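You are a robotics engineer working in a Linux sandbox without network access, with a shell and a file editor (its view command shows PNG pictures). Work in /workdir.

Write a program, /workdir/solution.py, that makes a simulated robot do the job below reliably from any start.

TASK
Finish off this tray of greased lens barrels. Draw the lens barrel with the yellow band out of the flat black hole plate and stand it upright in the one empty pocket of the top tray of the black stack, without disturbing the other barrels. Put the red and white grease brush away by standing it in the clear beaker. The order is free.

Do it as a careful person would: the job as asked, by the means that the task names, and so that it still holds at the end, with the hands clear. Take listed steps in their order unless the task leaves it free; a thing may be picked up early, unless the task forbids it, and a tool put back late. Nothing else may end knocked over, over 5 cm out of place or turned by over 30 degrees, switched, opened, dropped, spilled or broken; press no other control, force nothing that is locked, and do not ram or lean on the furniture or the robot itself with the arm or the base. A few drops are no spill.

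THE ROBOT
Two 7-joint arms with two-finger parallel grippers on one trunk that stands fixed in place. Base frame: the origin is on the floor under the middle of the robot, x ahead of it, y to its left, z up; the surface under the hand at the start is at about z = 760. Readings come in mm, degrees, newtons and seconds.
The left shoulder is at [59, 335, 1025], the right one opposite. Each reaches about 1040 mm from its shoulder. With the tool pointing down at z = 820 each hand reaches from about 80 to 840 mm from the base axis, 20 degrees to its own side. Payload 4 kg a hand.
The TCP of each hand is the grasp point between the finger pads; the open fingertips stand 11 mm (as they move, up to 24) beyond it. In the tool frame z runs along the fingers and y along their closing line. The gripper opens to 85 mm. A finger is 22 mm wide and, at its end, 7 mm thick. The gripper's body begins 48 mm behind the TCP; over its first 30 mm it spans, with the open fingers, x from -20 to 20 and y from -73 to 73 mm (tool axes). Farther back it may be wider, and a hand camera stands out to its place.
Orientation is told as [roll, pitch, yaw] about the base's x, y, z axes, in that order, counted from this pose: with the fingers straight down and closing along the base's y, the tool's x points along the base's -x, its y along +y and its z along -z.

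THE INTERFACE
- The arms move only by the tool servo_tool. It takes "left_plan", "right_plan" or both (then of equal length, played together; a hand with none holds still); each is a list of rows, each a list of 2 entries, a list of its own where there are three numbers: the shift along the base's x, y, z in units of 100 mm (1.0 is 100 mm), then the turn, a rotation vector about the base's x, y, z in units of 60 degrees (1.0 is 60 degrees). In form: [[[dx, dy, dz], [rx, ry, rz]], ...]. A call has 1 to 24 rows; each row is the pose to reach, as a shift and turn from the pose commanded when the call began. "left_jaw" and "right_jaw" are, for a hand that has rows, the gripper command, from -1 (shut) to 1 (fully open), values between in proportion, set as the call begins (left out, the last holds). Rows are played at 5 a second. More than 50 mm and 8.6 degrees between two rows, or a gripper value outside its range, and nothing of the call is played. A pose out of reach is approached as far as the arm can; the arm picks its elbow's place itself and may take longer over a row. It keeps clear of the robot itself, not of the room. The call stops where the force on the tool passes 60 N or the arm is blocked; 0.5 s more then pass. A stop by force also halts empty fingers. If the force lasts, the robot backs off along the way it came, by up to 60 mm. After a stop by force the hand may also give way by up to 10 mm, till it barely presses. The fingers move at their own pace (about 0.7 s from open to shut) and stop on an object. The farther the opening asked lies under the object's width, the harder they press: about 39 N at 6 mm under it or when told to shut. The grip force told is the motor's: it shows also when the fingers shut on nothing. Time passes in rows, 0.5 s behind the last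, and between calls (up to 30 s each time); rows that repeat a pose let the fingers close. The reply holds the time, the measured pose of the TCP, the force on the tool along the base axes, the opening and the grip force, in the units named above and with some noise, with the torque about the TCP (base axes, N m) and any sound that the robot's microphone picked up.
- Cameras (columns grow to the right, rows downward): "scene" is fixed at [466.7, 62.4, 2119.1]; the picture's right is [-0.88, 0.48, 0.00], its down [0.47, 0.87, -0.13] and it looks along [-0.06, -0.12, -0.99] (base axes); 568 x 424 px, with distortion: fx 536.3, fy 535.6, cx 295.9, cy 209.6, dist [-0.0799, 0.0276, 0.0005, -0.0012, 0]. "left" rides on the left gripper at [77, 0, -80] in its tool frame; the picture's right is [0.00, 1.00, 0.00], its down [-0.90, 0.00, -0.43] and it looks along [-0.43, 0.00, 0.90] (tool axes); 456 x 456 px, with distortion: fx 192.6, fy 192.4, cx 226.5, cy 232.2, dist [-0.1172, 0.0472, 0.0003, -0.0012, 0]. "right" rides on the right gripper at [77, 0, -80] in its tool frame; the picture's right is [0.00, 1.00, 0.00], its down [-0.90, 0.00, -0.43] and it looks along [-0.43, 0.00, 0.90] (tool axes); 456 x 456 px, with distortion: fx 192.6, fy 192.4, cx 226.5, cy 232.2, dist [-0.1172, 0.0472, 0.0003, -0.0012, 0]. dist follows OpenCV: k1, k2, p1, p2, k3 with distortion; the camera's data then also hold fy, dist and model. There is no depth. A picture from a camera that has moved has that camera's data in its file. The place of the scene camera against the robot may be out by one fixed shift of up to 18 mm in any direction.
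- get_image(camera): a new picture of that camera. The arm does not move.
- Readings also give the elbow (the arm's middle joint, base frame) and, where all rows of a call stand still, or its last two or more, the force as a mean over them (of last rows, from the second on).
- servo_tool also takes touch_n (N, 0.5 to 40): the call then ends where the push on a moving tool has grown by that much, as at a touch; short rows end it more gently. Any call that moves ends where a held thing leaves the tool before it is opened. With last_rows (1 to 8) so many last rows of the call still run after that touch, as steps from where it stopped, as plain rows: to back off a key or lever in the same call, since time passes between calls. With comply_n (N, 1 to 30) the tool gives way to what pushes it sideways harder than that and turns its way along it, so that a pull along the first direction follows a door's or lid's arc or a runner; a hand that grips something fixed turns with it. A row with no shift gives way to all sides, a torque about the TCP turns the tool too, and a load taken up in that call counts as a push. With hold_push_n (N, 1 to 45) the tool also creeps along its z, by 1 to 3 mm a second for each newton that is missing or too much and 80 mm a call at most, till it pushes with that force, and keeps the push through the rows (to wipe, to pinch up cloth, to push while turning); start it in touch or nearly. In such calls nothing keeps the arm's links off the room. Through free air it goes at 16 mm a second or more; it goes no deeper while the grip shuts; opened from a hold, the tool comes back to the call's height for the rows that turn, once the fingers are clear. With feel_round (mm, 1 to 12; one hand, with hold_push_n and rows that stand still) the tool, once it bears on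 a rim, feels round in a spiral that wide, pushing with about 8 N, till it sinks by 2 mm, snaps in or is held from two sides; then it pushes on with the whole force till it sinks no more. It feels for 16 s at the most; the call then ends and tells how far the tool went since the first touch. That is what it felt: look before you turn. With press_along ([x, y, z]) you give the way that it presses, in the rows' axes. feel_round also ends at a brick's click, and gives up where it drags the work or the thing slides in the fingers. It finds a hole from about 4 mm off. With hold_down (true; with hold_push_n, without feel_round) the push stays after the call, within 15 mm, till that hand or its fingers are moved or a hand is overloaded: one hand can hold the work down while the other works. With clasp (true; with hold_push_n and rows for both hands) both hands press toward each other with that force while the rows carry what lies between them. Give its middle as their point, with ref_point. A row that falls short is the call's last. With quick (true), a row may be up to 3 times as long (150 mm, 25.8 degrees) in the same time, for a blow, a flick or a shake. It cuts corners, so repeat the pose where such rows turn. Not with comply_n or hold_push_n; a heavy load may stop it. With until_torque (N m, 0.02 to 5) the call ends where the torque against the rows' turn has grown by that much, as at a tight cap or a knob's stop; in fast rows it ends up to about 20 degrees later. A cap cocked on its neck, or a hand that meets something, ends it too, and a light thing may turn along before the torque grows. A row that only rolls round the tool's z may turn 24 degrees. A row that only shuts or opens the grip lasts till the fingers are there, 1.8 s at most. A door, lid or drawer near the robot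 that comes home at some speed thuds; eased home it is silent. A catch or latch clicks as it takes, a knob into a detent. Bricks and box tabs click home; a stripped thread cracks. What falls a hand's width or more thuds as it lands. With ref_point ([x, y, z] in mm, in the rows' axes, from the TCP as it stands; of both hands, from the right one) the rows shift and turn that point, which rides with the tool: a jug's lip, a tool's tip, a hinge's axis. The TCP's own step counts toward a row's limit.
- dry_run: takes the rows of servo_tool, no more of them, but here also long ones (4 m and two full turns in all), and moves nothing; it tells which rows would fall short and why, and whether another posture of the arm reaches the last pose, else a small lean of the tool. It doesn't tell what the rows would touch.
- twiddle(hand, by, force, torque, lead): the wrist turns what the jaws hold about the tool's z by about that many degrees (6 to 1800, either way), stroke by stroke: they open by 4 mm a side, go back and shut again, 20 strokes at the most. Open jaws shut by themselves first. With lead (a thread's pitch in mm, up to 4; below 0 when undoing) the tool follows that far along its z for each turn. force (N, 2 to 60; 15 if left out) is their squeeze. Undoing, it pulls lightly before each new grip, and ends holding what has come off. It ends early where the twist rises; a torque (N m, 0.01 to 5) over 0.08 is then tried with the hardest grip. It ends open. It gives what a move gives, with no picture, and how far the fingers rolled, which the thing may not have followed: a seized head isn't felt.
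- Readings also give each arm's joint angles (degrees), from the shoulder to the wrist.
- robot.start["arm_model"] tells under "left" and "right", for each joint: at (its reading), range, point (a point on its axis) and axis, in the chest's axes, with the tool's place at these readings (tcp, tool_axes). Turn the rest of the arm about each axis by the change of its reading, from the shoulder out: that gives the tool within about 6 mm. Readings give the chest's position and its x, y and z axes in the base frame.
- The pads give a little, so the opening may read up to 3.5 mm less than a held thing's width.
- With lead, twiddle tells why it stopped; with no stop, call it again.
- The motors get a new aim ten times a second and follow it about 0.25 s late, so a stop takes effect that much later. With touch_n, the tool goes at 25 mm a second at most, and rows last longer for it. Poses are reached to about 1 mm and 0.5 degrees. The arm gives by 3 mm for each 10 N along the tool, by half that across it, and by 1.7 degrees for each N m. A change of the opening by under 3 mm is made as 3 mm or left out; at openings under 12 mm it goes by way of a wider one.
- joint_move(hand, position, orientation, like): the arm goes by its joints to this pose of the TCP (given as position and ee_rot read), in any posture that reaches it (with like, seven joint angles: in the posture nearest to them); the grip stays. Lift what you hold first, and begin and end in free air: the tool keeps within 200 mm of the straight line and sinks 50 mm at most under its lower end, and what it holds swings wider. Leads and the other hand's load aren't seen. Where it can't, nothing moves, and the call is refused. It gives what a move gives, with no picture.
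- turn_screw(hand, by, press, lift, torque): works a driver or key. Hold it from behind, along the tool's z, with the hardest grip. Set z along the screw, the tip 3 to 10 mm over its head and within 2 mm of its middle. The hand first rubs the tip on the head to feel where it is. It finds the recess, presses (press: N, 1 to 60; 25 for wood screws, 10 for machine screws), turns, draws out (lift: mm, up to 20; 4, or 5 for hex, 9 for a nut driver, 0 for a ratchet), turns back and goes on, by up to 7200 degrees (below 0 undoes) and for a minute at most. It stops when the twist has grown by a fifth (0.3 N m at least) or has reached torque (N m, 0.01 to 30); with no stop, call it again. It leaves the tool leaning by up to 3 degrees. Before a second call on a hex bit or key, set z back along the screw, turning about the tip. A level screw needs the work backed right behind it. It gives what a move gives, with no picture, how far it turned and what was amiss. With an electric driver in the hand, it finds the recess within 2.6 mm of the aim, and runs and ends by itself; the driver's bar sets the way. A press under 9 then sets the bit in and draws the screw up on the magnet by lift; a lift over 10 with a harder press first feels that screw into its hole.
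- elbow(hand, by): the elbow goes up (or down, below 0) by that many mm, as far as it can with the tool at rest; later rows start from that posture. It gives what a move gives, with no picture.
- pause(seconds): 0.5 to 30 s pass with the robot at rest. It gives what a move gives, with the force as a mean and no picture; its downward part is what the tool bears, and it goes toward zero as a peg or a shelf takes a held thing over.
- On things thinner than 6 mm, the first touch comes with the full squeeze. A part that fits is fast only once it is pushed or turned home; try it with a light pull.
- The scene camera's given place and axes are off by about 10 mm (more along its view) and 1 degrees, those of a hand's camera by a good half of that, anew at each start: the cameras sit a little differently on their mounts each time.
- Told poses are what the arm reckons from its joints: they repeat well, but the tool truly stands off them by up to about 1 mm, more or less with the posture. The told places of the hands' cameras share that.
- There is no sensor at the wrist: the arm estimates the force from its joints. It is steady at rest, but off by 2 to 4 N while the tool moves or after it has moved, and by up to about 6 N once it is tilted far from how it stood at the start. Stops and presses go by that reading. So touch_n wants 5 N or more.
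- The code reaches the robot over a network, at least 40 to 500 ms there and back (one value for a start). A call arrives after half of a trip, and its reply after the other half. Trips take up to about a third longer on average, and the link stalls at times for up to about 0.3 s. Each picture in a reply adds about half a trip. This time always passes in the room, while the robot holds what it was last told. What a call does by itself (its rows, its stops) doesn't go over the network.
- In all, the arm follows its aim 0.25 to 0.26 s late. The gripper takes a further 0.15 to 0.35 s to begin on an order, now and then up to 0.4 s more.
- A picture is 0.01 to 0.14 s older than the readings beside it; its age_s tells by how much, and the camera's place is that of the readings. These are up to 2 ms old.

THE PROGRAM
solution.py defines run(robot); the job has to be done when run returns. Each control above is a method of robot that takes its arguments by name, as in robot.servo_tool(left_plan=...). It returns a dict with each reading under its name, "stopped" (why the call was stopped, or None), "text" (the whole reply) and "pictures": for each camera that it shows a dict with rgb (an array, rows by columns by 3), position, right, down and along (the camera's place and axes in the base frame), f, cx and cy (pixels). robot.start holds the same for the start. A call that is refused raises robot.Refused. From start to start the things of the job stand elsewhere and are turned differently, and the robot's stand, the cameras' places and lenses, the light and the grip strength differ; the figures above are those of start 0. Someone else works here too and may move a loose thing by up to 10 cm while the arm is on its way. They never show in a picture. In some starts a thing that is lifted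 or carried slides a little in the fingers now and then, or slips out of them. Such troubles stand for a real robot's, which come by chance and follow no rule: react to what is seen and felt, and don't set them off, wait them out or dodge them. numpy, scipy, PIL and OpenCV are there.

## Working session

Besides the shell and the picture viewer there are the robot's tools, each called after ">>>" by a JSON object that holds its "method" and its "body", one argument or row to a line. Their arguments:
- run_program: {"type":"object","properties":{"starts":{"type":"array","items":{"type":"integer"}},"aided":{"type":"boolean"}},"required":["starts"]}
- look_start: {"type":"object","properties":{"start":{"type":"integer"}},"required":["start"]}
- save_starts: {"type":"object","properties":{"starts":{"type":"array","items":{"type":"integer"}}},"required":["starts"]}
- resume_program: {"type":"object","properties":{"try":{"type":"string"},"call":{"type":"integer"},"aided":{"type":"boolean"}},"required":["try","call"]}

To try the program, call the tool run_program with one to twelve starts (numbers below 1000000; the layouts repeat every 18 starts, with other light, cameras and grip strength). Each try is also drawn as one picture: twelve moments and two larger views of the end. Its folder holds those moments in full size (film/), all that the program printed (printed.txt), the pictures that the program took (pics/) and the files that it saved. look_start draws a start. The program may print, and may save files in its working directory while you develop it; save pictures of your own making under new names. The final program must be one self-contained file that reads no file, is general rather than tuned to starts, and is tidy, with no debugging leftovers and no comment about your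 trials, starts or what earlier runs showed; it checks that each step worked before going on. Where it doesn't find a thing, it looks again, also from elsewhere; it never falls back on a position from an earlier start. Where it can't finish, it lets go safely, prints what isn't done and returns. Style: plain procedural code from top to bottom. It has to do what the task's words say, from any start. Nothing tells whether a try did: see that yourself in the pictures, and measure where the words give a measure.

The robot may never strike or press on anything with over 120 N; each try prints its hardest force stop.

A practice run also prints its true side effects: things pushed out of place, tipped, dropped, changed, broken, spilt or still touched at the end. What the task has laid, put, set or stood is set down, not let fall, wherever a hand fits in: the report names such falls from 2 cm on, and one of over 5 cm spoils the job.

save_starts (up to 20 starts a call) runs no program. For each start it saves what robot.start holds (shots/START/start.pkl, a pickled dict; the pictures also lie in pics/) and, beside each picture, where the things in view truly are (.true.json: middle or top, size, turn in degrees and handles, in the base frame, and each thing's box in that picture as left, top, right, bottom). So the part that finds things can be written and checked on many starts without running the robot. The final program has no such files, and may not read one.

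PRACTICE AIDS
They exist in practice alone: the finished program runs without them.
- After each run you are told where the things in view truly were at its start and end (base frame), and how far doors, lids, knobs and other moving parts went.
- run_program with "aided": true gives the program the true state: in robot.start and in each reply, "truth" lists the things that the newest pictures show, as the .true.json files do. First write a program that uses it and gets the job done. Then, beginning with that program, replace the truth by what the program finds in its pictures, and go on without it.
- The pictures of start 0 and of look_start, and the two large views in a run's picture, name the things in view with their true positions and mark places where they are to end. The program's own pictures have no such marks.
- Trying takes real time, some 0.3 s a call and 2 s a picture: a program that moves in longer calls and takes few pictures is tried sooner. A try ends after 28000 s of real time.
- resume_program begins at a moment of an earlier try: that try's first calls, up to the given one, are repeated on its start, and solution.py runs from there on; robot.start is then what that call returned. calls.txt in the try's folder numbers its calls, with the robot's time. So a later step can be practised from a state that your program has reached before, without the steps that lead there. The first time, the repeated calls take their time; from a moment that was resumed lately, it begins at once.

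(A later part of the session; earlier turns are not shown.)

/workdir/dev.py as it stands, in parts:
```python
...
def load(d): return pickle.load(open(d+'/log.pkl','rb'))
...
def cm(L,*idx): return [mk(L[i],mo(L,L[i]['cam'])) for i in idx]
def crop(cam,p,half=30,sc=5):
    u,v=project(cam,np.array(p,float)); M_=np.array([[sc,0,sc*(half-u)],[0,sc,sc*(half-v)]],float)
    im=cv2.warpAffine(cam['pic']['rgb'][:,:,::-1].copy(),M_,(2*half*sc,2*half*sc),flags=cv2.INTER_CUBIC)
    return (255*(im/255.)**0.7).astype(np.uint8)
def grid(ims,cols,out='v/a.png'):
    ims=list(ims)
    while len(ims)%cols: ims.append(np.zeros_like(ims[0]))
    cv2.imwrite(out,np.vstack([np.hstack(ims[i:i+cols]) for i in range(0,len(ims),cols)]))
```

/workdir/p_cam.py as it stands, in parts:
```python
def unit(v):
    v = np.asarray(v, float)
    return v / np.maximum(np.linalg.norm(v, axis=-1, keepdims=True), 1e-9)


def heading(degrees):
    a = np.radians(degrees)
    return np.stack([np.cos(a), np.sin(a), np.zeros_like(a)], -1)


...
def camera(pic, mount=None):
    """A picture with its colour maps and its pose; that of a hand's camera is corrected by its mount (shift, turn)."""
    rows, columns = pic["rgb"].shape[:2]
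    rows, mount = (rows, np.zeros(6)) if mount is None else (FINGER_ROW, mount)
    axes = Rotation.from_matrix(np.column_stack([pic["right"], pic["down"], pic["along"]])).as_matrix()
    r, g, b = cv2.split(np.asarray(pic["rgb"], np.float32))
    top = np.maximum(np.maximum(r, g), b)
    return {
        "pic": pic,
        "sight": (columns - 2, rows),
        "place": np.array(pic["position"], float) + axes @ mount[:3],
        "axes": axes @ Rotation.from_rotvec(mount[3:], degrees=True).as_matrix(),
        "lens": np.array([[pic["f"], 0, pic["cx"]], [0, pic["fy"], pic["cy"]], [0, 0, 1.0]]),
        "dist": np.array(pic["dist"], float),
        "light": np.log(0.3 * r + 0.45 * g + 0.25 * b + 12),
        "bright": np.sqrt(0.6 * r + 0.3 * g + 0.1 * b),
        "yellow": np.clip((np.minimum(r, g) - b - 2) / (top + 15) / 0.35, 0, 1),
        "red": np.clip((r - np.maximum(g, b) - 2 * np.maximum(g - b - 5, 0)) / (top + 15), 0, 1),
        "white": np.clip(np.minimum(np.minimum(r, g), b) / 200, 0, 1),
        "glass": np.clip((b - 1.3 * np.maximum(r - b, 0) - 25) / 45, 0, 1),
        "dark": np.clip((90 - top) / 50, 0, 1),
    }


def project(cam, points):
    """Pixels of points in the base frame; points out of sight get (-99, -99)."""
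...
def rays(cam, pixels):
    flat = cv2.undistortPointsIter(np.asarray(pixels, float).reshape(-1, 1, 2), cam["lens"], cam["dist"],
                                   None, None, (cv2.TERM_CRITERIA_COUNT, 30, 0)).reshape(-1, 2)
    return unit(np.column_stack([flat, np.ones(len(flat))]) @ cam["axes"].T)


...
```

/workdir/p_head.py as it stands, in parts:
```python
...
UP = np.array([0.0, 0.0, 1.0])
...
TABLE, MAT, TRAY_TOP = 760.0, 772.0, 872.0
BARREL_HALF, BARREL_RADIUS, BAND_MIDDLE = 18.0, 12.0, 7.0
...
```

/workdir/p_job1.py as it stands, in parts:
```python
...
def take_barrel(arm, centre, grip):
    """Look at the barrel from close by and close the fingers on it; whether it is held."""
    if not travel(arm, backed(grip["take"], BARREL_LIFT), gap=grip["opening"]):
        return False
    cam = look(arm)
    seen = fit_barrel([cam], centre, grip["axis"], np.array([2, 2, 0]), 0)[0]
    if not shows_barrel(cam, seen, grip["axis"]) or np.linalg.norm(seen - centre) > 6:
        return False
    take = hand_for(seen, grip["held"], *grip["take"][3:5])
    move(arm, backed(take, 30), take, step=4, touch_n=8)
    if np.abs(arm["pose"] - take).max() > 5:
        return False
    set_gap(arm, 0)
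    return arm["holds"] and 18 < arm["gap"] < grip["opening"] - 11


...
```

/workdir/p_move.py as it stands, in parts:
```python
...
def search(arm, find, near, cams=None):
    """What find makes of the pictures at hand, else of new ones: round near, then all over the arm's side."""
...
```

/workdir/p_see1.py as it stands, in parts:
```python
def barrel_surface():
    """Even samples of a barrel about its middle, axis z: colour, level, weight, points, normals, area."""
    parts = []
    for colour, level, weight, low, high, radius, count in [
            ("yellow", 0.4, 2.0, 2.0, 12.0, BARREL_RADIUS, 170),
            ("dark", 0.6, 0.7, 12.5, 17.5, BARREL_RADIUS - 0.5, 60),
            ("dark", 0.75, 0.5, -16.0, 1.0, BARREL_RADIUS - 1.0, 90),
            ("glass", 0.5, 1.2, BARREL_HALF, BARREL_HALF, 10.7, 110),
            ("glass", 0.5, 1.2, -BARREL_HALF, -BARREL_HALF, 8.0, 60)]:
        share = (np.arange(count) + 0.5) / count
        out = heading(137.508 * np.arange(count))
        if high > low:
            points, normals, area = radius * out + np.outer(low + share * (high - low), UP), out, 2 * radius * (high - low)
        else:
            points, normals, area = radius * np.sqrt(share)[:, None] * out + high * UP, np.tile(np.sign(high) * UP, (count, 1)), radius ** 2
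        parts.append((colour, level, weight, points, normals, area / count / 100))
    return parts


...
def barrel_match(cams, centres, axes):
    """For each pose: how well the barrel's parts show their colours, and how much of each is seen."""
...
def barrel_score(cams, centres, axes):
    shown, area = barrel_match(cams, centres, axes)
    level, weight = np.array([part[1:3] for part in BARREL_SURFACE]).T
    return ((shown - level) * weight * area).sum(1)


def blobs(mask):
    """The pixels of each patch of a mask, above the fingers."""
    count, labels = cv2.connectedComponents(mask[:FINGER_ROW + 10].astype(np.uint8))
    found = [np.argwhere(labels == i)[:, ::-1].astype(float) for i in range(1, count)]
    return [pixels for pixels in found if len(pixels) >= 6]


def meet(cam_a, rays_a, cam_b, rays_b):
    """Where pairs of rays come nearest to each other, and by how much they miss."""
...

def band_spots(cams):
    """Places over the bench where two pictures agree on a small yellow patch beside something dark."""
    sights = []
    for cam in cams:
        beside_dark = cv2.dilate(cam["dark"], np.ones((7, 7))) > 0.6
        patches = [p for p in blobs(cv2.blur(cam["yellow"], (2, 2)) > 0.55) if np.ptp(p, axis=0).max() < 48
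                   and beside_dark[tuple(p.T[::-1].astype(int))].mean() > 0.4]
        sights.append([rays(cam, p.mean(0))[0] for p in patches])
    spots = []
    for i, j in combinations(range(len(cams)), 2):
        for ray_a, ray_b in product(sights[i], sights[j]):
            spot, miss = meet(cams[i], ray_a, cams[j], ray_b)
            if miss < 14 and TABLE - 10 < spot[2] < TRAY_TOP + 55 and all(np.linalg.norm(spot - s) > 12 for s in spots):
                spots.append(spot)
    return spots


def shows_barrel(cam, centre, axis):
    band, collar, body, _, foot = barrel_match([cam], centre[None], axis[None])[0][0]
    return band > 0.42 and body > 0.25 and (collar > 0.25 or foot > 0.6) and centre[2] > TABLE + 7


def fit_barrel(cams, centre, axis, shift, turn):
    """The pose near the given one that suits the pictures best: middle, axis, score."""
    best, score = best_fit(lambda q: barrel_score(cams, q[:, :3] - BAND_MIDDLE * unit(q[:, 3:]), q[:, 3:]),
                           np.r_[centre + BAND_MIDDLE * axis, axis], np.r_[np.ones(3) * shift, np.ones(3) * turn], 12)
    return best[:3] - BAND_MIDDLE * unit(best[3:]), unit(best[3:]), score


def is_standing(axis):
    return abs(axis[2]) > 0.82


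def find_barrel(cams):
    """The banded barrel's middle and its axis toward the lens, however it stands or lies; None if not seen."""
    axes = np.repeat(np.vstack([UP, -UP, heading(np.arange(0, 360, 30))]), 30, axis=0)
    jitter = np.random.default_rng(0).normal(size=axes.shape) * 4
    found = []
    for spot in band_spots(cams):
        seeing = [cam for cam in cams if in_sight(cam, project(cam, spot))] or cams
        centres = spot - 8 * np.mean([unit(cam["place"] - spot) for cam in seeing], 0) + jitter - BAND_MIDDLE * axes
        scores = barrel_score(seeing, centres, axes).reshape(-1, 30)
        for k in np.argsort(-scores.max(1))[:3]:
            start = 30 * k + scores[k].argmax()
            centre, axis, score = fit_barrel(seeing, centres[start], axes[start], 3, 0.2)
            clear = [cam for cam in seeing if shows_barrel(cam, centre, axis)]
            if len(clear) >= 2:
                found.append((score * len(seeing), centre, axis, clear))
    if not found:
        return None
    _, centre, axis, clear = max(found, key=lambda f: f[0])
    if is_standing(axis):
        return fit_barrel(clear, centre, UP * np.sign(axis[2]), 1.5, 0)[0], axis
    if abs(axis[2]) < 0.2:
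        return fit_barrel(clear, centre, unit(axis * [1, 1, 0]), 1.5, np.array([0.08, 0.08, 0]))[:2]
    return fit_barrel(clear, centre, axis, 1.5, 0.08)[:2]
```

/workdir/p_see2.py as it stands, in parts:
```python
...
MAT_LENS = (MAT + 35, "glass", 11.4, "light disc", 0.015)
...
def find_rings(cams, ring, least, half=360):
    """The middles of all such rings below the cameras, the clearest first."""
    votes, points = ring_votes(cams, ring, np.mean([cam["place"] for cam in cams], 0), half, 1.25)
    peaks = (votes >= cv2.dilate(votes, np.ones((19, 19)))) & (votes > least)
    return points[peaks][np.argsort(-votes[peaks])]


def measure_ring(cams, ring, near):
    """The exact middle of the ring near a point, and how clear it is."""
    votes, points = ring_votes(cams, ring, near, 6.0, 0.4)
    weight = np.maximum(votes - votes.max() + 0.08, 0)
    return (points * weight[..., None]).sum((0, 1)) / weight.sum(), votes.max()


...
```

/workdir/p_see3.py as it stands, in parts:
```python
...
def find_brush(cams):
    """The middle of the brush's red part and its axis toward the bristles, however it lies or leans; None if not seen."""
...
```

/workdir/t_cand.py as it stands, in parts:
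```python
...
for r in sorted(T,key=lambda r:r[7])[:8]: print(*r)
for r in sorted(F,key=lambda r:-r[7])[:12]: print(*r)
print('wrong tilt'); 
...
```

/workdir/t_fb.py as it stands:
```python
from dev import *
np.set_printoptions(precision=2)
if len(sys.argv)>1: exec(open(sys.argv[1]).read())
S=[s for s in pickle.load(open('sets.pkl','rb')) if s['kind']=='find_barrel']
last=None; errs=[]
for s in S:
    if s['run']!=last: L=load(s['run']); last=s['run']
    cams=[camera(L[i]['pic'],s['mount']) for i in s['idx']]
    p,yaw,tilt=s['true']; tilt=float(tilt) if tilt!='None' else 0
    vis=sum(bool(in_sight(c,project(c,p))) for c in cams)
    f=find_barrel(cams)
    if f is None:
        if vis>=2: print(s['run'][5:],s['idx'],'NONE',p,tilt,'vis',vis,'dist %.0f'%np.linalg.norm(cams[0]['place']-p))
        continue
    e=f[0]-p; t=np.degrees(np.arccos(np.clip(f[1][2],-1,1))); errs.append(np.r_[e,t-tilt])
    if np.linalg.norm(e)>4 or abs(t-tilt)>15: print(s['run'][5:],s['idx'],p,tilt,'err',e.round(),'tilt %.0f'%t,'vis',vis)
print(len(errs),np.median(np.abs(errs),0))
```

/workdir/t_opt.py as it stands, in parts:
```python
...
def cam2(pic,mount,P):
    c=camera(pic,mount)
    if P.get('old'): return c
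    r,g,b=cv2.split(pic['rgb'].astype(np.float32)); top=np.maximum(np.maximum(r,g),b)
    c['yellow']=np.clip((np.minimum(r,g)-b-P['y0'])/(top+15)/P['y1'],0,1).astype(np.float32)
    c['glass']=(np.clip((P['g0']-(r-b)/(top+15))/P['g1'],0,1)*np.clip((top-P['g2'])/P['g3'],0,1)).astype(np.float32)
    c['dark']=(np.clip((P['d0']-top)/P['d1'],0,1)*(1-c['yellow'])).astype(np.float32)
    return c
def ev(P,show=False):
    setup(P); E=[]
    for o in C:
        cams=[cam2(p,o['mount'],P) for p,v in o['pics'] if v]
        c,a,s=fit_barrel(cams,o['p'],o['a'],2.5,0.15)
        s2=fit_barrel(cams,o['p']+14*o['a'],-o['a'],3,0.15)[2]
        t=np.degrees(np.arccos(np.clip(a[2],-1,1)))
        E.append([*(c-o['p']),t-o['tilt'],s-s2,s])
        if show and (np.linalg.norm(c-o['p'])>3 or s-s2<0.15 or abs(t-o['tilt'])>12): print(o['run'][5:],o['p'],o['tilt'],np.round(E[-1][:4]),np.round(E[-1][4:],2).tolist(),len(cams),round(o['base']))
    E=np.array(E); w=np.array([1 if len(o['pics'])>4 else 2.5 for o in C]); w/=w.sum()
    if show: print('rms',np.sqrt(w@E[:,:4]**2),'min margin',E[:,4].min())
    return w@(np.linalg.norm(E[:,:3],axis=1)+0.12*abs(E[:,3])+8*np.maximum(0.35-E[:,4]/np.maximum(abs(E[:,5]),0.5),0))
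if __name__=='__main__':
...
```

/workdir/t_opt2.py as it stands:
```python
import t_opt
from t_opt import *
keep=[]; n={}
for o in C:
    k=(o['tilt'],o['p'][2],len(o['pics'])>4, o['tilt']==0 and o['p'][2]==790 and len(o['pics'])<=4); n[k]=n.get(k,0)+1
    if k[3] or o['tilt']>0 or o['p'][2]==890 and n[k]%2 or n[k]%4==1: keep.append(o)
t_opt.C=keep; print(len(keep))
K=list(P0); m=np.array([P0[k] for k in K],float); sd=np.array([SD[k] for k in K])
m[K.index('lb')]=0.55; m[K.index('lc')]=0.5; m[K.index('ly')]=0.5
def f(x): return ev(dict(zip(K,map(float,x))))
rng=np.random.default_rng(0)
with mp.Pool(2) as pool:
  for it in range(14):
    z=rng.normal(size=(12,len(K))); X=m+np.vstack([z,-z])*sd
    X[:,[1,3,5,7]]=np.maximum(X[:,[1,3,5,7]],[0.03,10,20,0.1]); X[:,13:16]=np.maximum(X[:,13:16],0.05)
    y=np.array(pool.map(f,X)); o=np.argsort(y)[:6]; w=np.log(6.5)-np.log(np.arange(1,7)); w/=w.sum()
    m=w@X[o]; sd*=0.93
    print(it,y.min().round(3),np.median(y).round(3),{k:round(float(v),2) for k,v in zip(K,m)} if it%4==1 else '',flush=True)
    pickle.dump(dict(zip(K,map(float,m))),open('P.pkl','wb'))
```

```bash
cd /workdir; python3 - <<'E'
s=open('t_opt.py').read()
s=s.replace("    c['glass']=(np.clip","    if not P.get('og'): c['glass']=(np.clip")
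s=s.replace("8*np.maximum(0.35-E[:,4]/np.maximum(abs(E[:,5]),0.5),0))","8*np.maximum(0.3-E[:,4],0)+4*np.maximum(0.4-E[:,5],0))")
s=s.replace("w=np.array([1 if len(o['pics'])>4 else 2.5 for o in C])","w=np.array([1 if len(o['pics'])>4 else 4 if o['tilt']>45 else 2.5 for o in C])")
open('t_opt.py','w').write(s)
s=open('t_opt2.py').read()
s=s.replace("m[K.index('lb')]=0.55; m[K.index('lc')]=0.5; m[K.index('ly')]=0.5","P1=pickle.load(open('P.pkl','rb')); P1.update(d0=115,d1=90); m=np.array([P1[k] for k in K]); sd*=0.75")
s=s.replace("pickle.dump(dict(zip(K,map(float,m))),open('P.pkl','wb'))","pickle.dump(dict(zip(K,map(float,m))),open('P2.pkl','wb'))")
open('t_opt2.py','w').write(s)
E
OMP_NUM_THREADS=1 OPENBLAS_NUM_THREADS=1 nohup python3 t_opt2.py > opt.log 2>&1 &
sleep 575; cat opt.log | cut -c1-400
```

```text
45
0 2.374 2.95 
1 2.444 2.716 {'g0': 0.28, 'g1': 0.09, 'g2': 38.11, 'g3': 23.55, 'd0': 98.31, 'd1': 89.85, 'y0': 8.2, 'y1': 0.26, 'ly': 0.52, 'lc': 0.56, 'lb': 0.61, 'lg': 0.4, 'lf': 0.37, 'wc': 0.92, 'wb': 0.85, 'wg': 1.4, 'rb': 10.24, 'rc': 10.5, 'rl': 10.28, 'rf': 8.02, 'zl': 16.09, 'ry': 12.54}
2 2.326 2.605 
3 2.297 2.521 
4 2.268 2.444 
5 2.245 2.428 {'g0': 0.29, 'g1': 0.11, 'g2': 43.63, 'g3': 17.62, 'd0': 88.6, 'd1': 95.24, 'y0': 9.17, 'y1': 0.24, 'ly': 0.51, 'lc': 0.52, 'lb': 0.54, 'lg': 0.31, 'lf': 0.27, 'wc': 0.83, 'wb': 0.91, 'wg': 1.34, 'rb': 9.99, 'rc': 10.53, 'rl': 10.39, 'rf': 7.89, 'zl': 16.26, 'ry': 12.74}
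6 2.24 2.474 
```

```bash
cd /workdir; sleep 480; tail -6 opt.log | cut -c1-400
```

```text
6 2.24 2.474 
7 2.215 2.336 
8 2.226 2.379 
9 2.243 2.301 {'g0': 0.29, 'g1': 0.11, 'g2': 44.38, 'g3': 18.42, 'd0': 92.82, 'd1': 104.33, 'y0': 10.16, 'y1': 0.23, 'ly': 0.51, 'lc': 0.53, 'lb': 0.43, 'lg': 0.31, 'lf': 0.22, 'wc': 0.79, 'wb': 0.97, 'wg': 1.43, 'rb': 10.03, 'rc': 10.7, 'rl': 10.29, 'rf': 8.05, 'zl': 16.29, 'ry': 12.63}
10 2.179 2.263 
11 2.188 2.268 
```

```bash
cd /workdir; pkill -f t_opt2; cp p_cam.py p_see1.py old/; python3 - <<'E'
s=open('p_cam.py').read()
s=s.replace('''    top = np.maximum(np.maximum(r, g), b)
''','''    top = np.maximum(np.maximum(r, g), b)
    yellow = np.clip((np.minimum(r, g) - b - 9) / (top + 15) / 0.24, 0, 1)
''')
s=s.replace('''np.clip((np.minimum(r, g) - b - 2) / (top + 15) / 0.35, 0, 1),''','yellow,')
s=s.replace('''np.clip((b - 1.3 * np.maximum(r - b, 0) - 25) / 45, 0, 1),''','np.clip((0.29 - (r - b) / (top + 15)) / 0.11, 0, 1) * np.clip((top - 44) / 18, 0, 1),')
s=s.replace('''np.clip((90 - top) / 50, 0, 1),''','np.clip(0.92 - top / 100, 0, 1) * (1 - yellow),')
open('p_cam.py','w').write(s)
s=open('p_see1.py').read()
a=s.index('            ("yellow", 0.4'); b=s.index('        share =')
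s=s[:a]+'''            ("yellow", 0.5, 2.0, 2.0, 12.0, 12.6, 170),
            ("dark", 0.53, 0.8, 12.5, 17.5, 10.7, 60),
            ("dark", 0.43, 1.0, -16.0, 1.0, 10.0, 90),
            ("glass", 0.31, 1.4, 16.3, 16.3, 10.3, 110),
            ("glass", 0.22, 1.4, -18.0, -18.0, 8.0, 60)]:
'''+s[b:]
s=s.replace('''cv2.dilate(cam["dark"], np.ones((7, 7))) > 0.6''','''cv2.dilate(cam["dark"], np.ones((7, 7))) > 0.2''')
open('p_see1.py','w').write(s)
E
sed -i 's/\[:12\]: print/[:14]: print/' t_cand.py; time python3 t_cand.py
```

```text
114 24
True 013_start6 [485.  44. 787.] 11 0.0 5 8 0.4544395082845489 [0.82 0.47 0.53 0.38 0.  ] [0.51 0.22 0.67 0.82 0.  ]
True 015_start10 [749. 117. 782.] 91 90.0 3 3 0.4632502181111283 [0.92 0.08 0.33 0.   0.43] [0.79 0.34 1.08 0.   0.11]
True 015_start10 [750. 117. 783.] 90 90.0 3 3 0.48276669981882947 [0.91 0.09 0.34 0.   0.49] [0.78 0.33 1.07 0.   0.14]
True 014_start11 [537. 101. 779.] 4 0.0 4 8 0.5069927573122694 [0.68 0.21 0.58 0.55 0.  ] [0.5  0.21 0.67 0.82 0.  ]
True 013_start6 [485.  41. 791.] 12 0.0 5 8 0.5163926455150066 [0.83 0.49 0.51 0.43 0.  ] [0.52 0.22 0.69 0.8  0.  ]
True 015_start10 [750. 118. 783.] 93 90.0 2 2 0.5199018450504103 [0.87 0.05 0.37 0.   0.6 ] [0.6  0.25 0.81 0.   0.42]
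True 015_start4 [554. 125. 785.] 3 0.0 3 4 0.524540378490599 [0.71 0.34 0.18 0.71 0.  ] [0.41 0.17 0.55 0.91 0.  ]
True 015_start10 [750. 117. 784.] 80 90.0 3 3 0.528412323000695 [0.91 0.13 0.36 0.62 0.  ] [0.8  0.34 1.08 0.14 0.  ]
False 013_start3 [ 568. -333.  756.] 39 0.0 2 2 0.9915167479403384 [0.48 0.   0.   1.   0.  ] [0.04 0.02 0.05 1.06 0.  ]
False 013_start6 [ 562. -336.  753.] 38 0.0 2 2 0.9898116996133247 [0.81 0.   0.22 1.   0.  ] [0.31 0.13 0.42 0.98 0.  ]
False 012_start8 [ 566. -330.  762.] 40 0.0 2 2 0.9894641934987956 [0.54 0.   0.   1.   0.  ] [0.04 0.02 0.05 1.06 0.  ]
False 011_start201 [ 566. -330.  764.] 41 0.0 2 2 0.9874824184198985 [0.63 0.   0.   0.99 0.  ] [0.05 0.02 0.07 1.06 0.  ]
False 011_start908 [ 566. -331.  763.] 40 0.0 2 2 0.9872564390925427 [0.55 0.   0.   1.   0.  ] [0.04 0.02 0.06 1.06 0.  ]
False 014_start16 [ 559. -334.  745.] 38 180.0 2 2 0.9717710558361207 [0.77 0.   0.05 0.99 0.  ] [0.13 0.06 0.18 1.04 0.  ]
False 013_start0 [ 513. -337.  754.] 41 0.0 2 2 0.9713784761046664 [0.83 0.   0.04 1.   0.  ] [0.21 0.09 0.29 1.02 0.  ]
False 011_start12 [ 611. -334.  749.] 33 0.0 2 2 0.9622208862204711 [0.7 0.  0.1 1.  0. ] [0.14 0.06 0.19 1.04 0.  ]
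False 015_start4 [ 610. -334.  751.] 44 0.0 2 2 0.9583017333778001 [0.57 0.   0.   1.   0.  ] [0.08 0.04 0.11 1.05 0.  ]
False 015_start10 [ 557. -335.  748.] 45 90.0 2 2 0.9511444414068352 [0.56 0.   0.   1.   0.  ] [0.1  0.04 0.13 1.05 0.  ]
False 013_start9 [ 556. -386.  753.] 58 90.0 2 2 0.9451811498187048 [0.74 0.   0.16 1.   0.  ] [0.27 0.11 0.36 1.   0.  ]
False 014_start11 [ 618. -282.  760.] 39 0.0 3 4 0.8974489393176621 [0.51 0.   0.15 1.   0.  ] [0.17 0.07 0.23 1.03 0.  ]
False 014_start11 [ 617. -277.  762.] 39 0.0 3 4 0.8885833062799616 [0.53 0.   0.12 0.99 0.  ] [0.17 0.07 0.24 1.02 0.  ]
False 014_start14 [ 517. -276.  757.] 37 0.0 2 4 0.8828328934722459 [0.55 0.   0.12 1.   0.  ] [0.2  0.08 0.27 1.02 0.  ]
wrong tilt
True 013_start9 [480.  -2. 790.] 175 0.0 2 8 0.6114408719987842 [0.73 0.15 0.24 0.   0.93] [0.27 0.12 0.37 0.   0.6 ]
real	0m57.494s
user	0m56.797s
sys	0m0.506s
```

```bash
cd /workdir; python3 - <<'E'
s=open('p_see1.py').read()
a=s.index('def band_spots'); b=s.index('def fit_barrel')
s=s[:a]+'''def band_spots(cams):
    """Places over the bench where pictures agree on a small yellow patch beside something dark, and those pictures."""
    sights = []
    for cam in cams:
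        beside_dark = cv2.dilate(cam["dark"], np.ones((7, 7))) > 0.15
        for pixels in blobs(cv2.blur(cam["yellow"], (2, 2)) > 0.55):
            if np.ptp(pixels, axis=0).max() < 48 and beside_dark[tuple(pixels.T[::-1].astype(int))].mean() > 0.4:
                sights.append((cam, rays(cam, pixels.mean(0))[0]))
    spots = []
    for one, other in combinations(sights, 2):
        spot, miss = meet(*one, *other)
        if miss < 14 and TABLE - 10 < spot[2] < TRAY_TOP + 55 and all(np.linalg.norm(spot - s) > 12 for s, _ in spots):
            seeing = {id(cam): cam for cam, ray in sights if np.linalg.norm(np.cross(spot - cam["place"], ray)) < 18}
            spots.append((spot, list(seeing.values())))
    return spots


def shows_barrel(cams, centre, axis):
    band, collar, body, _, _ = barrel_match(cams, centre[None], axis[None])[0][0]
    lowest = centre[2] - BARREL_HALF * abs(axis[2]) - BARREL_RADIUS * np.hypot(*axis[:2])
    return band > 0.5 and collar + body > 0.2 and lowest > TABLE - 8


'''+s[b:]
a=s.index('    for spot in band_spots(cams):')
s=s[:a]+'''    for spot, seeing in band_spots(cams):
        centres = spot - 8 * np.mean([unit(cam["place"] - spot) for cam in seeing], 0) + jitter - BAND_MIDDLE * axes
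        scores = barrel_score(seeing, centres, axes).reshape(-1, 30)
        for k in np.argsort(-scores.max(1))[:4]:
            start = 30 * k + scores[k].argmax()
            centre, axis, score = fit_barrel(seeing, centres[start], axes[start], 3.5, 0.2)
            if shows_barrel(seeing, centre, axis):
                found.append((score * len(seeing), centre, axis, seeing))
    if not found:
        return None
    _, centre, axis, seeing = max(found, key=lambda f: f[0])
    centre, axis, _ = fit_barrel(seeing, centre, axis, 2.5, 0.1)
    if is_standing(axis):
        return fit_barrel(seeing, centre, UP * np.sign(axis[2]), 1.5, 0)[0], axis
    if abs(axis[2]) < 0.2:
        return fit_barrel(seeing, centre, unit(axis * [1, 1, 0]), 1.5, np.array([0.08, 0.08, 0]))[:2]
    return centre, axis
'''
open('p_see1.py','w').write(s)
s=open('p_job1.py').read()
s=s.replace('shows_barrel(cam, seen','shows_barrel([cam], seen')
open('p_job1.py','w').write(s)
E
time python3 t_fb.py
```

```text
011_start12 [16, 17, 18] NONE [573. 125. 790.] 0.0 vis 3 dist 347
011_start12 [25, 26, 27] NONE [573. 125. 790.] 0.0 vis 3 dist 312
013_start6 [14, 15, 16, 17] NONE [484.  44. 790.] 0.0 vis 4 dist 280
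013_start9 [24, 25, 26, 27] NONE [284. -67.  12.] 90.0 vis 4 dist 1058
013_start9 [28, 29, 30, 31] NONE [284. -67.  12.] 90.0 vis 4 dist 1028
013_start9 [32, 33, 34, 35] NONE [284. -67.  12.] 90.0 vis 4 dist 1064
013_start9 [42, 43, 44, 45] NONE [284. -67.  12.] 90.0 vis 2 dist 1064
014_start10 [14, 15, 16, 17] NONE [486. 122. 790.] 0.0 vis 4 dist 274
014_start16 [14, 15, 16, 17] NONE [496.  40. 794.] 180.0 vis 4 dist 267
015_start10 [23, 24, 25] [749. 119. 784.] 90.0 err [  6.   8. -21.] tilt 90 vis 3
015_start10 [37, 38, 39] [749. 119. 784.] 90.0 err [  2. -10.  -9.] tilt 104 vis 2
015_start12 [14, 15, 16, 17] [502.  42. 792.] 12.0 err [-4.  2.  1.] tilt 13 vis 4
015_start12 [23, 24, 25, 26] [502.  42. 792.] 12.0 err [-4.  2.  0.] tilt 17 vis 4
015_start12 [32, 33, 34, 35] [502.  42. 792.] 12.0 err [-4.  2.  1.] tilt 18 vis 4
015_start12 [41, 42, 43, 44] [502.  42. 792.] 12.0 err [-4.  2.  1.] tilt 20 vis 4
015_start12 [50, 51, 52, 53] [502.  42. 792.] 12.0 err [-4.  1.  2.] tilt 16 vis 4
015_start12 [59, 60, 61, 62] [502.  42. 792.] 12.0 err [-4.  1.  1.] tilt 17 vis 4
015_start2 [8, 9, 10, 11] NONE [484. -56. 790.] 0.0 vis 4 dist 283
015_start4 [32, 33, 34] [791. 121. 790.] 0.0 err [  6.   6. -12.] tilt 3 vis 3
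015_start4 [47, 48, 49] NONE [791. 121. 790.] 0.0 vis 3 dist 324
015_start4 [50, 51, 52] NONE [791. 121. 790.] 0.0 vis 3 dist 311
015_start4 [53, 54, 55] NONE [791. 121. 790.] 0.0 vis 2 dist 340
87 [0.38 0.63 0.51 4.49]
real	1m11.540s
user	1m10.745s
sys	0m0.554s
```

```bash
cd /workdir; cat > t_x.py <<'E'
from dev import *
np.set_printoptions(precision=2)
ims=[]
for run,idx,p,a in [('011_start12',[16,17,18,25],[573,125,790],UP),('013_start6',[14,15,16,17],[484,44,790],UP),('014_start10',[14,15,16,17],[486,122,790],UP),('014_start16',[14,15,16,17],[496,40,794],-UP),('015_start2',[8,9,10,11],[484,-56,790],UP)]:
    L=load('runs/'+run); p=np.array(p,float); cams=cm(L,*idx)
    print(run,[(s.round(),len(c)) for s,c in band_spots(cams)])
    for cam in cams:
        ims.append(crop(cam,p,25,4))
        u=project(cam,p)
        bd=cv2.dilate(cam["dark"], np.ones((7, 7))) > 0.15
        print('  ',barrel_match([cam],p[None],a[None])[0][0],[(len(q),round(bd[tuple(q.T[::-1].astype(int))].mean(),2)) for q in blobs(cv2.blur(cam["yellow"], (2, 2)) > 0.55) if np.linalg.norm(q.mean(0)-u)<20])
    for cam in cams:
        c=dict(cam,pic={'rgb':(np.dstack([cam['yellow'],cam['dark'],cam['glass']*0.5])*255).astype(np.uint8)}); ims.append(crop(c,p,25,4))
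grid(ims,8)
E
python3 t_x.py
```

```text
011_start12 [(array([573., 124., 767.]), 2)]
   [0.39 0.13 0.12 0.98 0.  ] [(15, np.float64(1.0))]
   [0.   0.4  0.43 0.76 0.  ] []
   [0.35 0.15 0.06 0.9  0.  ] [(17, np.float64(1.0))]
   [0.   0.51 0.59 0.2  0.  ] []
013_start6 [(array([480.,  40., 778.]), 3)]
   [0.51 0.28 0.39 0.87 0.  ] [(40, np.float64(1.0))]
   [0.5  0.21 0.14 0.77 0.  ] [(35, np.float64(1.0))]
   [0.13 0.21 0.6  0.97 0.  ] []
   [0.52 0.2  0.48 0.77 0.  ] [(68, np.float64(1.0))]
014_start10 [(array([486., 121., 776.]), 3)]
   [0.57 0.3  0.36 0.98 0.  ] [(42, np.float64(1.0))]
   [0.61 0.2  0.18 0.73 0.  ] [(59, np.float64(1.0))]
   [0.   0.57 0.54 0.74 0.  ] []
   [0.56 0.31 0.27 0.86 0.  ] [(53, np.float64(1.0))]
014_start16 [(array([496.,  40., 769.]), 3)]
   [0.64 0.08 0.47 0.   1.  ] [(70, np.float64(1.0))]
   [0.06 0.08 0.26 0.   1.  ] []
   [0.52 0.19 0.46 0.   1.  ] [(33, np.float64(1.0))]
   [0.64 0.02 0.5  0.   0.99] [(60, np.float64(1.0))]
015_start2 [(array([486., -57., 782.]), 4), (array([487., -63., 767.]), 4), (array([487., -61., 752.]), 4)]
   [0.82 0.23 0.39 0.96 0.  ] [(100, np.float64(1.0))]
   [0.27 0.15 0.5  1.   0.  ] [(6, np.float64(1.0))]
   [0.34 0.07 0.02 1.   0.  ] [(10, np.float64(1.0))]
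   [0.36 0.08 0.31 1.   0.  ] [(27, np.float64(1.0))]
```

View /workdir/v/a.png

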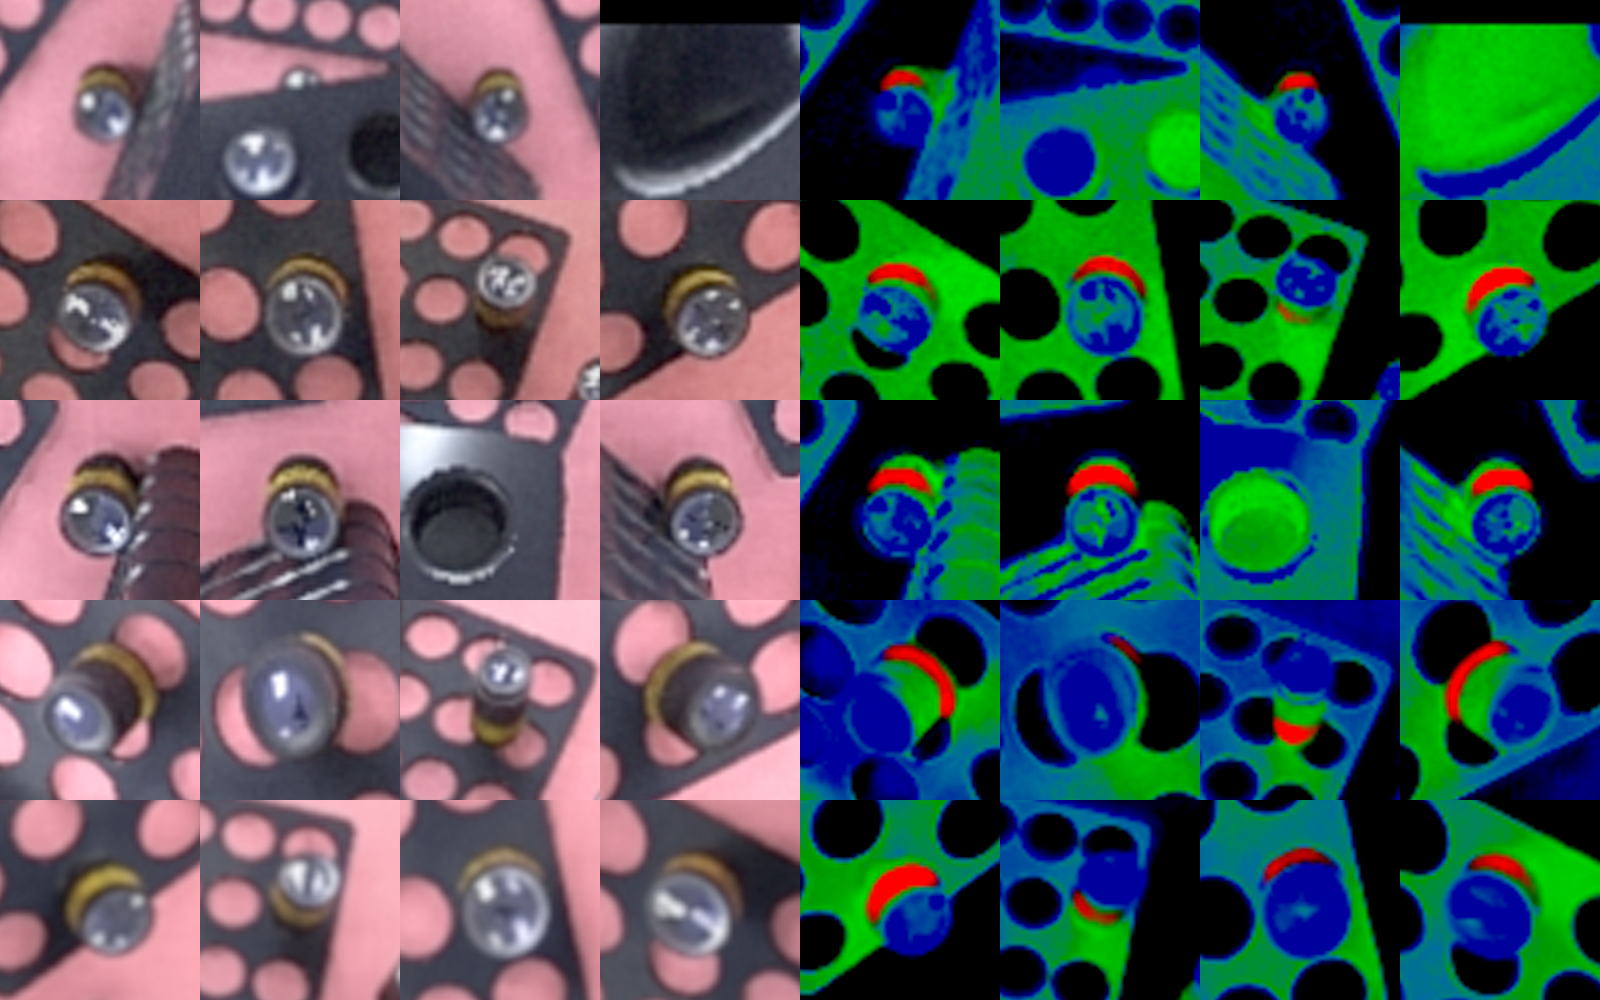

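```bash
cd /workdir; python3 - <<'E'
s=open('p_see1.py').read()
a=s.index('def band_spots'); b=s.index('def shows_barrel')
s=s[:a]+'''def band_sights(cams):
    """Sets of pictures that agree on a small yellow patch beside something dark, each with its ray to the patch."""
    sights = []
    for cam in cams:
        beside_dark = cv2.dilate(cam["dark"], np.ones((7, 7))) > 0.15
        for pixels in blobs(cv2.blur(cam["yellow"], (2, 2)) > 0.5):
            if np.ptp(pixels, axis=0).max() < 48 and beside_dark[tuple(pixels.T[::-1].astype(int))].mean() > 0.4:
                sights.append((cam, rays(cam, pixels.mean(0))[0]))
    groups = set()
    for one, other in combinations(sights, 2):
        spot, miss = meet(*one, *other)
        if miss < 14 and TABLE - 30 < spot[2] < TRAY_TOP + 55:
            groups.add(tuple(i for i, (cam, ray) in enumerate(sights) if np.linalg.norm(np.cross(spot - cam["place"], ray)) < 18))
    return [zip(*[sights[i] for i in group]) for group in sorted(groups)]


def barrel_middles(cams, band_rays, axes):
    """For each axis, where the barrel is if the rays hit the near side of its band."""
    across = [np.eye(3) - np.outer(ray, ray) for ray in band_rays]
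    aims = [(cam["place"] + 10 * unit(ray - (axes @ ray)[:, None] * axes)) @ plane for cam, ray, plane in zip(cams, band_rays, across)]
    return sum(aims) @ np.linalg.pinv(sum(across)) - BAND_MIDDLE * axes


'''+s[b:]
s=s.replace('band > 0.5 and collar','band > 0.3 and collar')
a=s.index('    axes = np.repeat(np.vstack([UP'); b=s.index('            if shows_barrel(seeing')
s=s[:a]+'''    axes = np.vstack([UP, -UP, heading(np.arange(0, 360, 30))])
    found = []
    for seeing, band_rays in band_sights(cams):
        centres = barrel_middles(seeing, band_rays, axes)
        for k in {0, 1, *np.argsort(-barrel_score(seeing, centres, axes))[:3]}:
            centre, axis, score = fit_barrel(seeing, centres[k], axes[k], 3.5, 0.2)
'''+s[b:]
open('p_see1.py','w').write(s)
E
time python3 t_fb.py
```

```text
011_start12 [25, 26, 27] NONE [573. 125. 790.] 0.0 vis 3 dist 312
013_start9 [24, 25, 26, 27] NONE [284. -67.  12.] 90.0 vis 4 dist 1058
013_start9 [28, 29, 30, 31] NONE [284. -67.  12.] 90.0 vis 4 dist 1028
013_start9 [32, 33, 34, 35] NONE [284. -67.  12.] 90.0 vis 4 dist 1064
013_start9 [42, 43, 44, 45] NONE [284. -67.  12.] 90.0 vis 2 dist 1064
015_start10 [23, 24, 25] [749. 119. 784.] 90.0 err [ 2.  2. -7.] tilt 90 vis 3
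015_start10 [37, 38, 39] [749. 119. 784.] 90.0 err [ 1. -7. -5.] tilt 106 vis 2
015_start12 [14, 15, 16, 17] [502.  42. 792.] 12.0 err [-4.  2.  1.] tilt 12 vis 4
015_start12 [23, 24, 25, 26] [502.  42. 792.] 12.0 err [-4.  1.  1.] tilt 22 vis 4
015_start12 [32, 33, 34, 35] [502.  42. 792.] 12.0 err [-4.  2.  1.] tilt 15 vis 4
015_start12 [41, 42, 43, 44] [502.  42. 792.] 12.0 err [-4.  2.  1.] tilt 17 vis 4
015_start12 [50, 51, 52, 53] [502.  42. 792.] 12.0 err [-4.  1.  2.] tilt 16 vis 4
015_start12 [59, 60, 61, 62] [502.  42. 792.] 12.0 err [-4.  1.  1.] tilt 21 vis 4
015_start4 [32, 33, 34] [791. 121. 790.] 0.0 err [ 4.  4. -8.] tilt 4 vis 3
015_start4 [47, 48, 49] NONE [791. 121. 790.] 0.0 vis 3 dist 324
015_start4 [50, 51, 52] NONE [791. 121. 790.] 0.0 vis 3 dist 311
015_start4 [53, 54, 55] [791. 121. 790.] 0.0 err [-22.  15.   4.] tilt 132 vis 2
015_start4 [67, 68, 69, 70] [791. 121. 790.] 0.0 err [-207. -431.  -14.] tilt 130 vis 0
94 [0.42 0.67 0.54 4.4 ]
real	0m45.648s
user	0m45.531s
sys	0m0.321s
```

```bash
cd /workdir; sed -i 's/if miss < 14 and TABLE - 30 < spot\[2\] < TRAY_TOP + 55:/if miss < 14 and one[1] @ other[1] < 0.98 and TABLE - 30 < spot[2] < TRAY_TOP + 55:/' p_see1.py
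cat > t_cand.py <<'E'
from dev import *
np.set_printoptions(precision=2)
S=pickle.load(open('sets.pkl','rb'))
last=None; R=[]; ims=[]
for s in S:
    if s['run']!=last: L=load(s['run']); last=s['run']
    cams=[camera(L[i]['pic'],s['mount']) for i in s['idx']]
    p,yaw,tilt=s['true']
    axes = np.vstack([UP, -UP, heading(np.arange(0, 360, 30))])
    for seeing, band_rays in band_sights(cams):
        centres = barrel_middles(seeing, band_rays, axes); fs=[]
        for k in {0, 1, *np.argsort(-barrel_score(seeing, centres, axes))[:3]}:
            c,a,sc = fit_barrel(seeing, centres[k], axes[k], 3.5, 0.2)
            if shows_barrel(seeing,c,a): fs.append((c,a,sc))
        if not fs: continue
        c,a,sc=max(fs,key=lambda f:f[2]); sh,ar=barrel_match(seeing,c[None],a[None])
        ok=np.linalg.norm(c-p)<25 if s['kind']=='find_barrel' else c[1]>-100
        R.append((ok,s['run'][5:],c.round(),round(np.degrees(np.arccos(a[2]))),tilt,len(seeing),round(sc,2),sh[0],ar[0]))
        if not ok and len(ims)<16: ims+=[crop(cam,c,25,4) for cam in seeing[:2]]
T=[r for r in R if r[0]];F=[r for r in R if not r[0]]
print(len(T),len(F))
for j in (0,1,2):
  for r in sorted(T,key=lambda r:r[7][j])[:3]: print(*r)
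for r in sorted(F,key=lambda r:-r[6])[:12]: print(*r)
grid(ims,8)
E
python3 t_cand.py
```

```text
101 3
True 011_start12 [572. 128. 790.] 5 0 2 0.75 [0.4  0.22 0.17 0.96 0.  ] [0.25 0.11 0.34 1.01 0.  ]
True 015_start2 [484. -56. 790.] 3 0 4 0.88 [0.49 0.21 0.38 1.   0.  ] [0.3  0.13 0.41 0.97 0.  ]
True 015_start12 [502.  43. 792.] 17 12 3 0.82 [0.53 0.15 0.16 0.99 0.  ] [0.29 0.12 0.39 0.99 0.  ]
True 014_start16 [496.  40. 794.] 177 180 4 0.65 [0.67 0.04 0.44 0.   0.95] [0.35 0.15 0.47 0.   0.57]
True 014_start16 [496.  40. 795.] 176 180 3 0.67 [0.64 0.04 0.46 0.   0.99] [0.37 0.16 0.49 0.   0.57]
True 015_start10 [749. 118. 784.] 94 90 2 0.52 [0.87 0.05 0.37 0.   0.59] [0.58 0.25 0.79 0.   0.43]
True 015_start12 [502.  43. 792.] 17 12 3 0.82 [0.53 0.15 0.16 0.99 0.  ] [0.29 0.12 0.39 0.99 0.  ]
True 015_start4 [554. 123. 790.] 2 0 3 0.83 [0.64 0.2  0.17 0.95 0.  ] [0.31 0.13 0.42 0.97 0.  ]
True 011_start12 [572. 128. 790.] 5 0 2 0.75 [0.4  0.22 0.17 0.96 0.  ] [0.25 0.11 0.34 1.01 0.  ]
False 015_start4 [ 583. -308.  779.] 131 0 2 0.53 [0.46 0.05 0.22 0.   0.97] [0.2  0.08 0.27 0.   0.6 ]
False 013_start3 [430.  28. 885.] 34 0 2 0.32 [0.35 0.25 0.28 0.78 0.  ] [0.44 0.19 0.59 0.89 0.  ]
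False 011_start908 [432.  25. 889.] 31 0 2 0.28 [0.42 0.29 0.26 0.69 0.  ] [0.43 0.18 0.57 0.9  0.  ]
```

View /workdir/v/a.png

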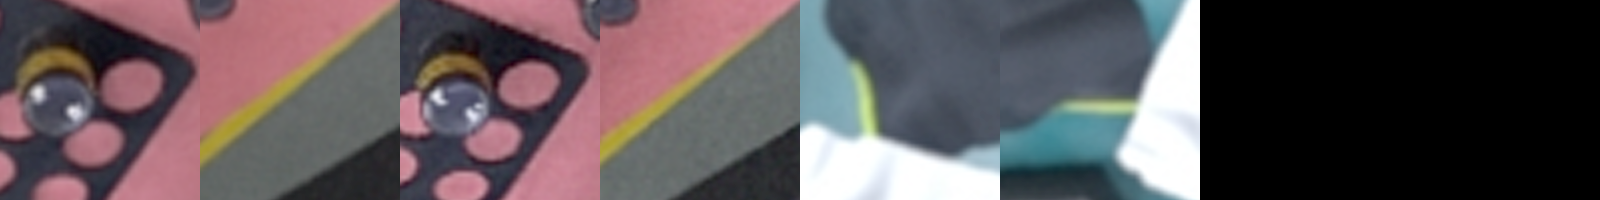

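```bash
cd /workdir; python3 - <<'E'
s=open('p_cam.py').read()
s=s.replace("(np.minimum(r, g) - b - 9) / (top + 15) / 0.24","(g - b - 9 - 4 * np.maximum(g - r, 0)) / (top + 15) / 0.24")
open('p_cam.py','w').write(s)
s=open('p_see1.py').read()
s=s.replace("            if shows_barrel(seeing, centre, axis):","            if score > 0.35 and shows_barrel(seeing, centre, axis):")
open('p_see1.py','w').write(s)
E
python3 t_sets.py; python3 t_fb.py | grep -v 'start9 \|015_start12'
cat > t_x.py <<'E'
from dev import *
np.set_printoptions(precision=2)
S=pickle.load(open('sets.pkl','rb'))
for s in S:
    if s['kind']=='find_barrel' and len(s['idx'])==8:
        L=load(s['run']); cams=[camera(L[i]['pic'],s['mount']) for i in s['idx']]
        p=s['true'][0]; lo=p+[-50,34,0]
        r=find_rings(cams,MAT_LENS,0.4); v=np.array([measure_ring(cams,MAT_LENS,x)[1] for x in r])
        d=np.linalg.norm((r-lo)[:,:2],axis=1); rel=(r-p)[:,:2]
        plate=(rel[:,0]>-20)&(rel[:,0]<190)&(rel[:,1]>-70)&(rel[:,1]<50)
        if int(s['run'][:3])>=13: print(s['run'][5:],'loose %.1f %.2f'%(d.min(),v[d.argmin()]),'plate',plate.sum(),v[plate].min().round(2),'else',v[~plate&(d>8)])
    if s['kind']=='find_brush':
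        L=load(s['run']); cams=[camera(L[i]['pic'],s['mount']) for i in s['idx']]
        f=find_brush(cams); e=f and (f[0]-17*f[1]-s['true'][0]).round()
        if f is None or np.linalg.norm(e)>3.5: print(s['run'][5:],s['idx'],s['true'],e)
E
python3 t_x.py
```

```text
143 116
011_start12 [25, 26, 27] NONE [573. 125. 790.] 0.0 vis 3 dist 312
015_start10 [23, 24, 25] NONE [749. 119. 784.] 90.0 vis 3 dist 254
015_start10 [37, 38, 39] NONE [749. 119. 784.] 90.0 vis 2 dist 442
015_start4 [32, 33, 34] NONE [791. 121. 790.] 0.0 vis 3 dist 167
015_start4 [47, 48, 49] NONE [791. 121. 790.] 0.0 vis 3 dist 324
015_start4 [50, 51, 52] NONE [791. 121. 790.] 0.0 vis 3 dist 311
015_start4 [53, 54, 55] NONE [791. 121. 790.] 0.0 vis 2 dist 340
89 [0.38 0.62 0.53 4.35]Traceback (most recent call last):
  File "/workdir/t_x.py", line 11, in <module>
    if int(s['run'][:3])>=13: print(s['run'][5:],'loose %.1f %.2f'%(d.min(),v[d.argmin()]),'plate',plate.sum(),v[plate].min().round(2),'else',v[~plate&(d>8)])
       ~~~^^^^^^^^^^^^^^
ValueError: invalid literal for int() with base 10: 'run'
```

```bash
cd /workdir; sed -i "s/int(s\['run'\]\[:3\])/int(s['run'][5:8])/" t_x.py; python3 t_x.py
```

```text
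011_start12 [79, 80, 81] (array([ 941., -101.,  764.]), '56.0', '0') [-1.  3.  2.]
011_start12 [93, 94, 95] (array([ 941., -101.,  764.]), '56.0', '0') [-1.  3.  2.]
013_start0 loose 1.9 0.90 plate 11 0.84 else [0.56 0.41 0.4 ]
013_start3 loose 1.2 0.89 plate 11 0.83 else [0.45 0.42]
013_start4 loose 1.8 0.89 plate 11 0.69 else [0.44 0.41 0.43]
013_start6 loose 0.4 0.76 plate 11 0.82 else [0.5  0.46 0.42 0.43]
013_start7 loose 0.7 0.87 plate 11 0.75 else [0.51]
013_start9 loose 0.2 0.91 plate 11 0.89 else [0.51 0.46 0.46 0.45 0.38]
014_start10 loose 1.3 0.88 plate 11 0.76 else [0.45]
014_start11 loose 0.9 0.87 plate 11 0.87 else [0.57 0.54 0.52 0.44 0.43 0.45]
014_start13 loose 0.5 0.90 plate 11 0.73 else [0.53 0.48 0.46 0.41]
014_start14 loose 0.7 0.85 plate 11 0.83 else [0.45 0.44 0.42 0.41 0.42 0.41 0.43]
014_start15 loose 2.0 0.87 plate 11 0.78 else [0.42]
014_start16 loose 1.1 0.90 plate 11 0.66 else [0.48 0.43 0.4 ]
015_start1 loose 0.4 0.91 plate 11 0.79 else [0.49 0.46]
015_start10 loose 1.3 0.90 plate 11 0.77 else [0.41 0.42]
015_start12 loose 2.1 0.88 plate 11 0.68 else [0.43]
015_start17 loose 2.2 0.83 plate 11 0.77 else [0.5  0.48 0.47 0.42 0.41]
015_start2 loose 1.0 0.92 plate 11 0.75 else [0.57 0.47 0.48]
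015_start4 loose 0.3 0.90 plate 11 0.68 else [0.42 0.4 ]
016_start12 [17, 18, 19] (array([ 882., -107.,  855.]), '26.0', '58') [-2.  1. -3.]
```

```bash
cd /workdir; cat > t_x.py <<'E'
import glob,re,numpy as np
for d in sorted(glob.glob('runs/01[345]*')):
    ctx=''; P=None; out=[]
    for l in open(d+'/log.txt'):
        m=re.search(r'T front right pocket \[(.*)\]',l)
        if m: P=np.array(eval(m[1]))
        m=re.search(r'pic \d+ \w+ (\w+)',l)
        if m: ctx=m[1]
        m=re.search(r'= measure_ring \(872.0, .light.\) (.*) cpu',l)
        if m:
            v=eval(m[1]); out.append('%s%s %.2f'%(ctx[0],(np.array(v[0])-P)[:2].round(1),v[1]))
    print(d[5:],*[o for o in out if o[0]=='c'],'|',out[0])
E
python3 t_x.py
```

```text
013_start0 c[ 1.1 -3.4] 0.89 | s[ 1.8 -1.1] 0.92
013_start3 c[0.2 0.1] 0.77 | s[1.  0.8] 0.92
013_start4 c[-0.1 -0.3] 0.75 | s[ 0.8 -0.3] 0.91
013_start6 c[ 0.4 -0.1] 0.71 | s[ 1.  -0.6] 0.91
013_start7 | s[-0.2  0.1] 0.91
013_start9 | s[ 0.4 -0.5] 0.92
014_start10 | s[-0.3 -0. ] 0.93
014_start11 c[ 0.1 -0.9] 0.71 | s[ 1.  -0.8] 0.92
014_start13 c[-0.8 -0.3] 0.82 | s[ 1.  -1.1] 0.92
014_start14 | s[ 0.3 -1.5] 0.90
014_start15 c[0.1 1.3] 0.73 | s[0.3 0.9] 0.90
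014_start16 | s[ 1.4 -0.5] 0.92
015_start1 c[ 0.3 -1.5] 0.91 | s[ 1.  -0.6] 0.91
015_start10 | s[-0.2 -0. ] 0.93
015_start12 c[-0.7 -2.2] 0.69 c[-1.5 -0.4] 0.55 | s[-0.2  0.1] 0.92
015_start17 | s[ 0.7 -0.7] 0.90
015_start2 c[-0.2 -2. ] 0.91 | s[-0.  -0.7] 0.92
015_start4 | s[ 0.9 -0.7] 0.91
```

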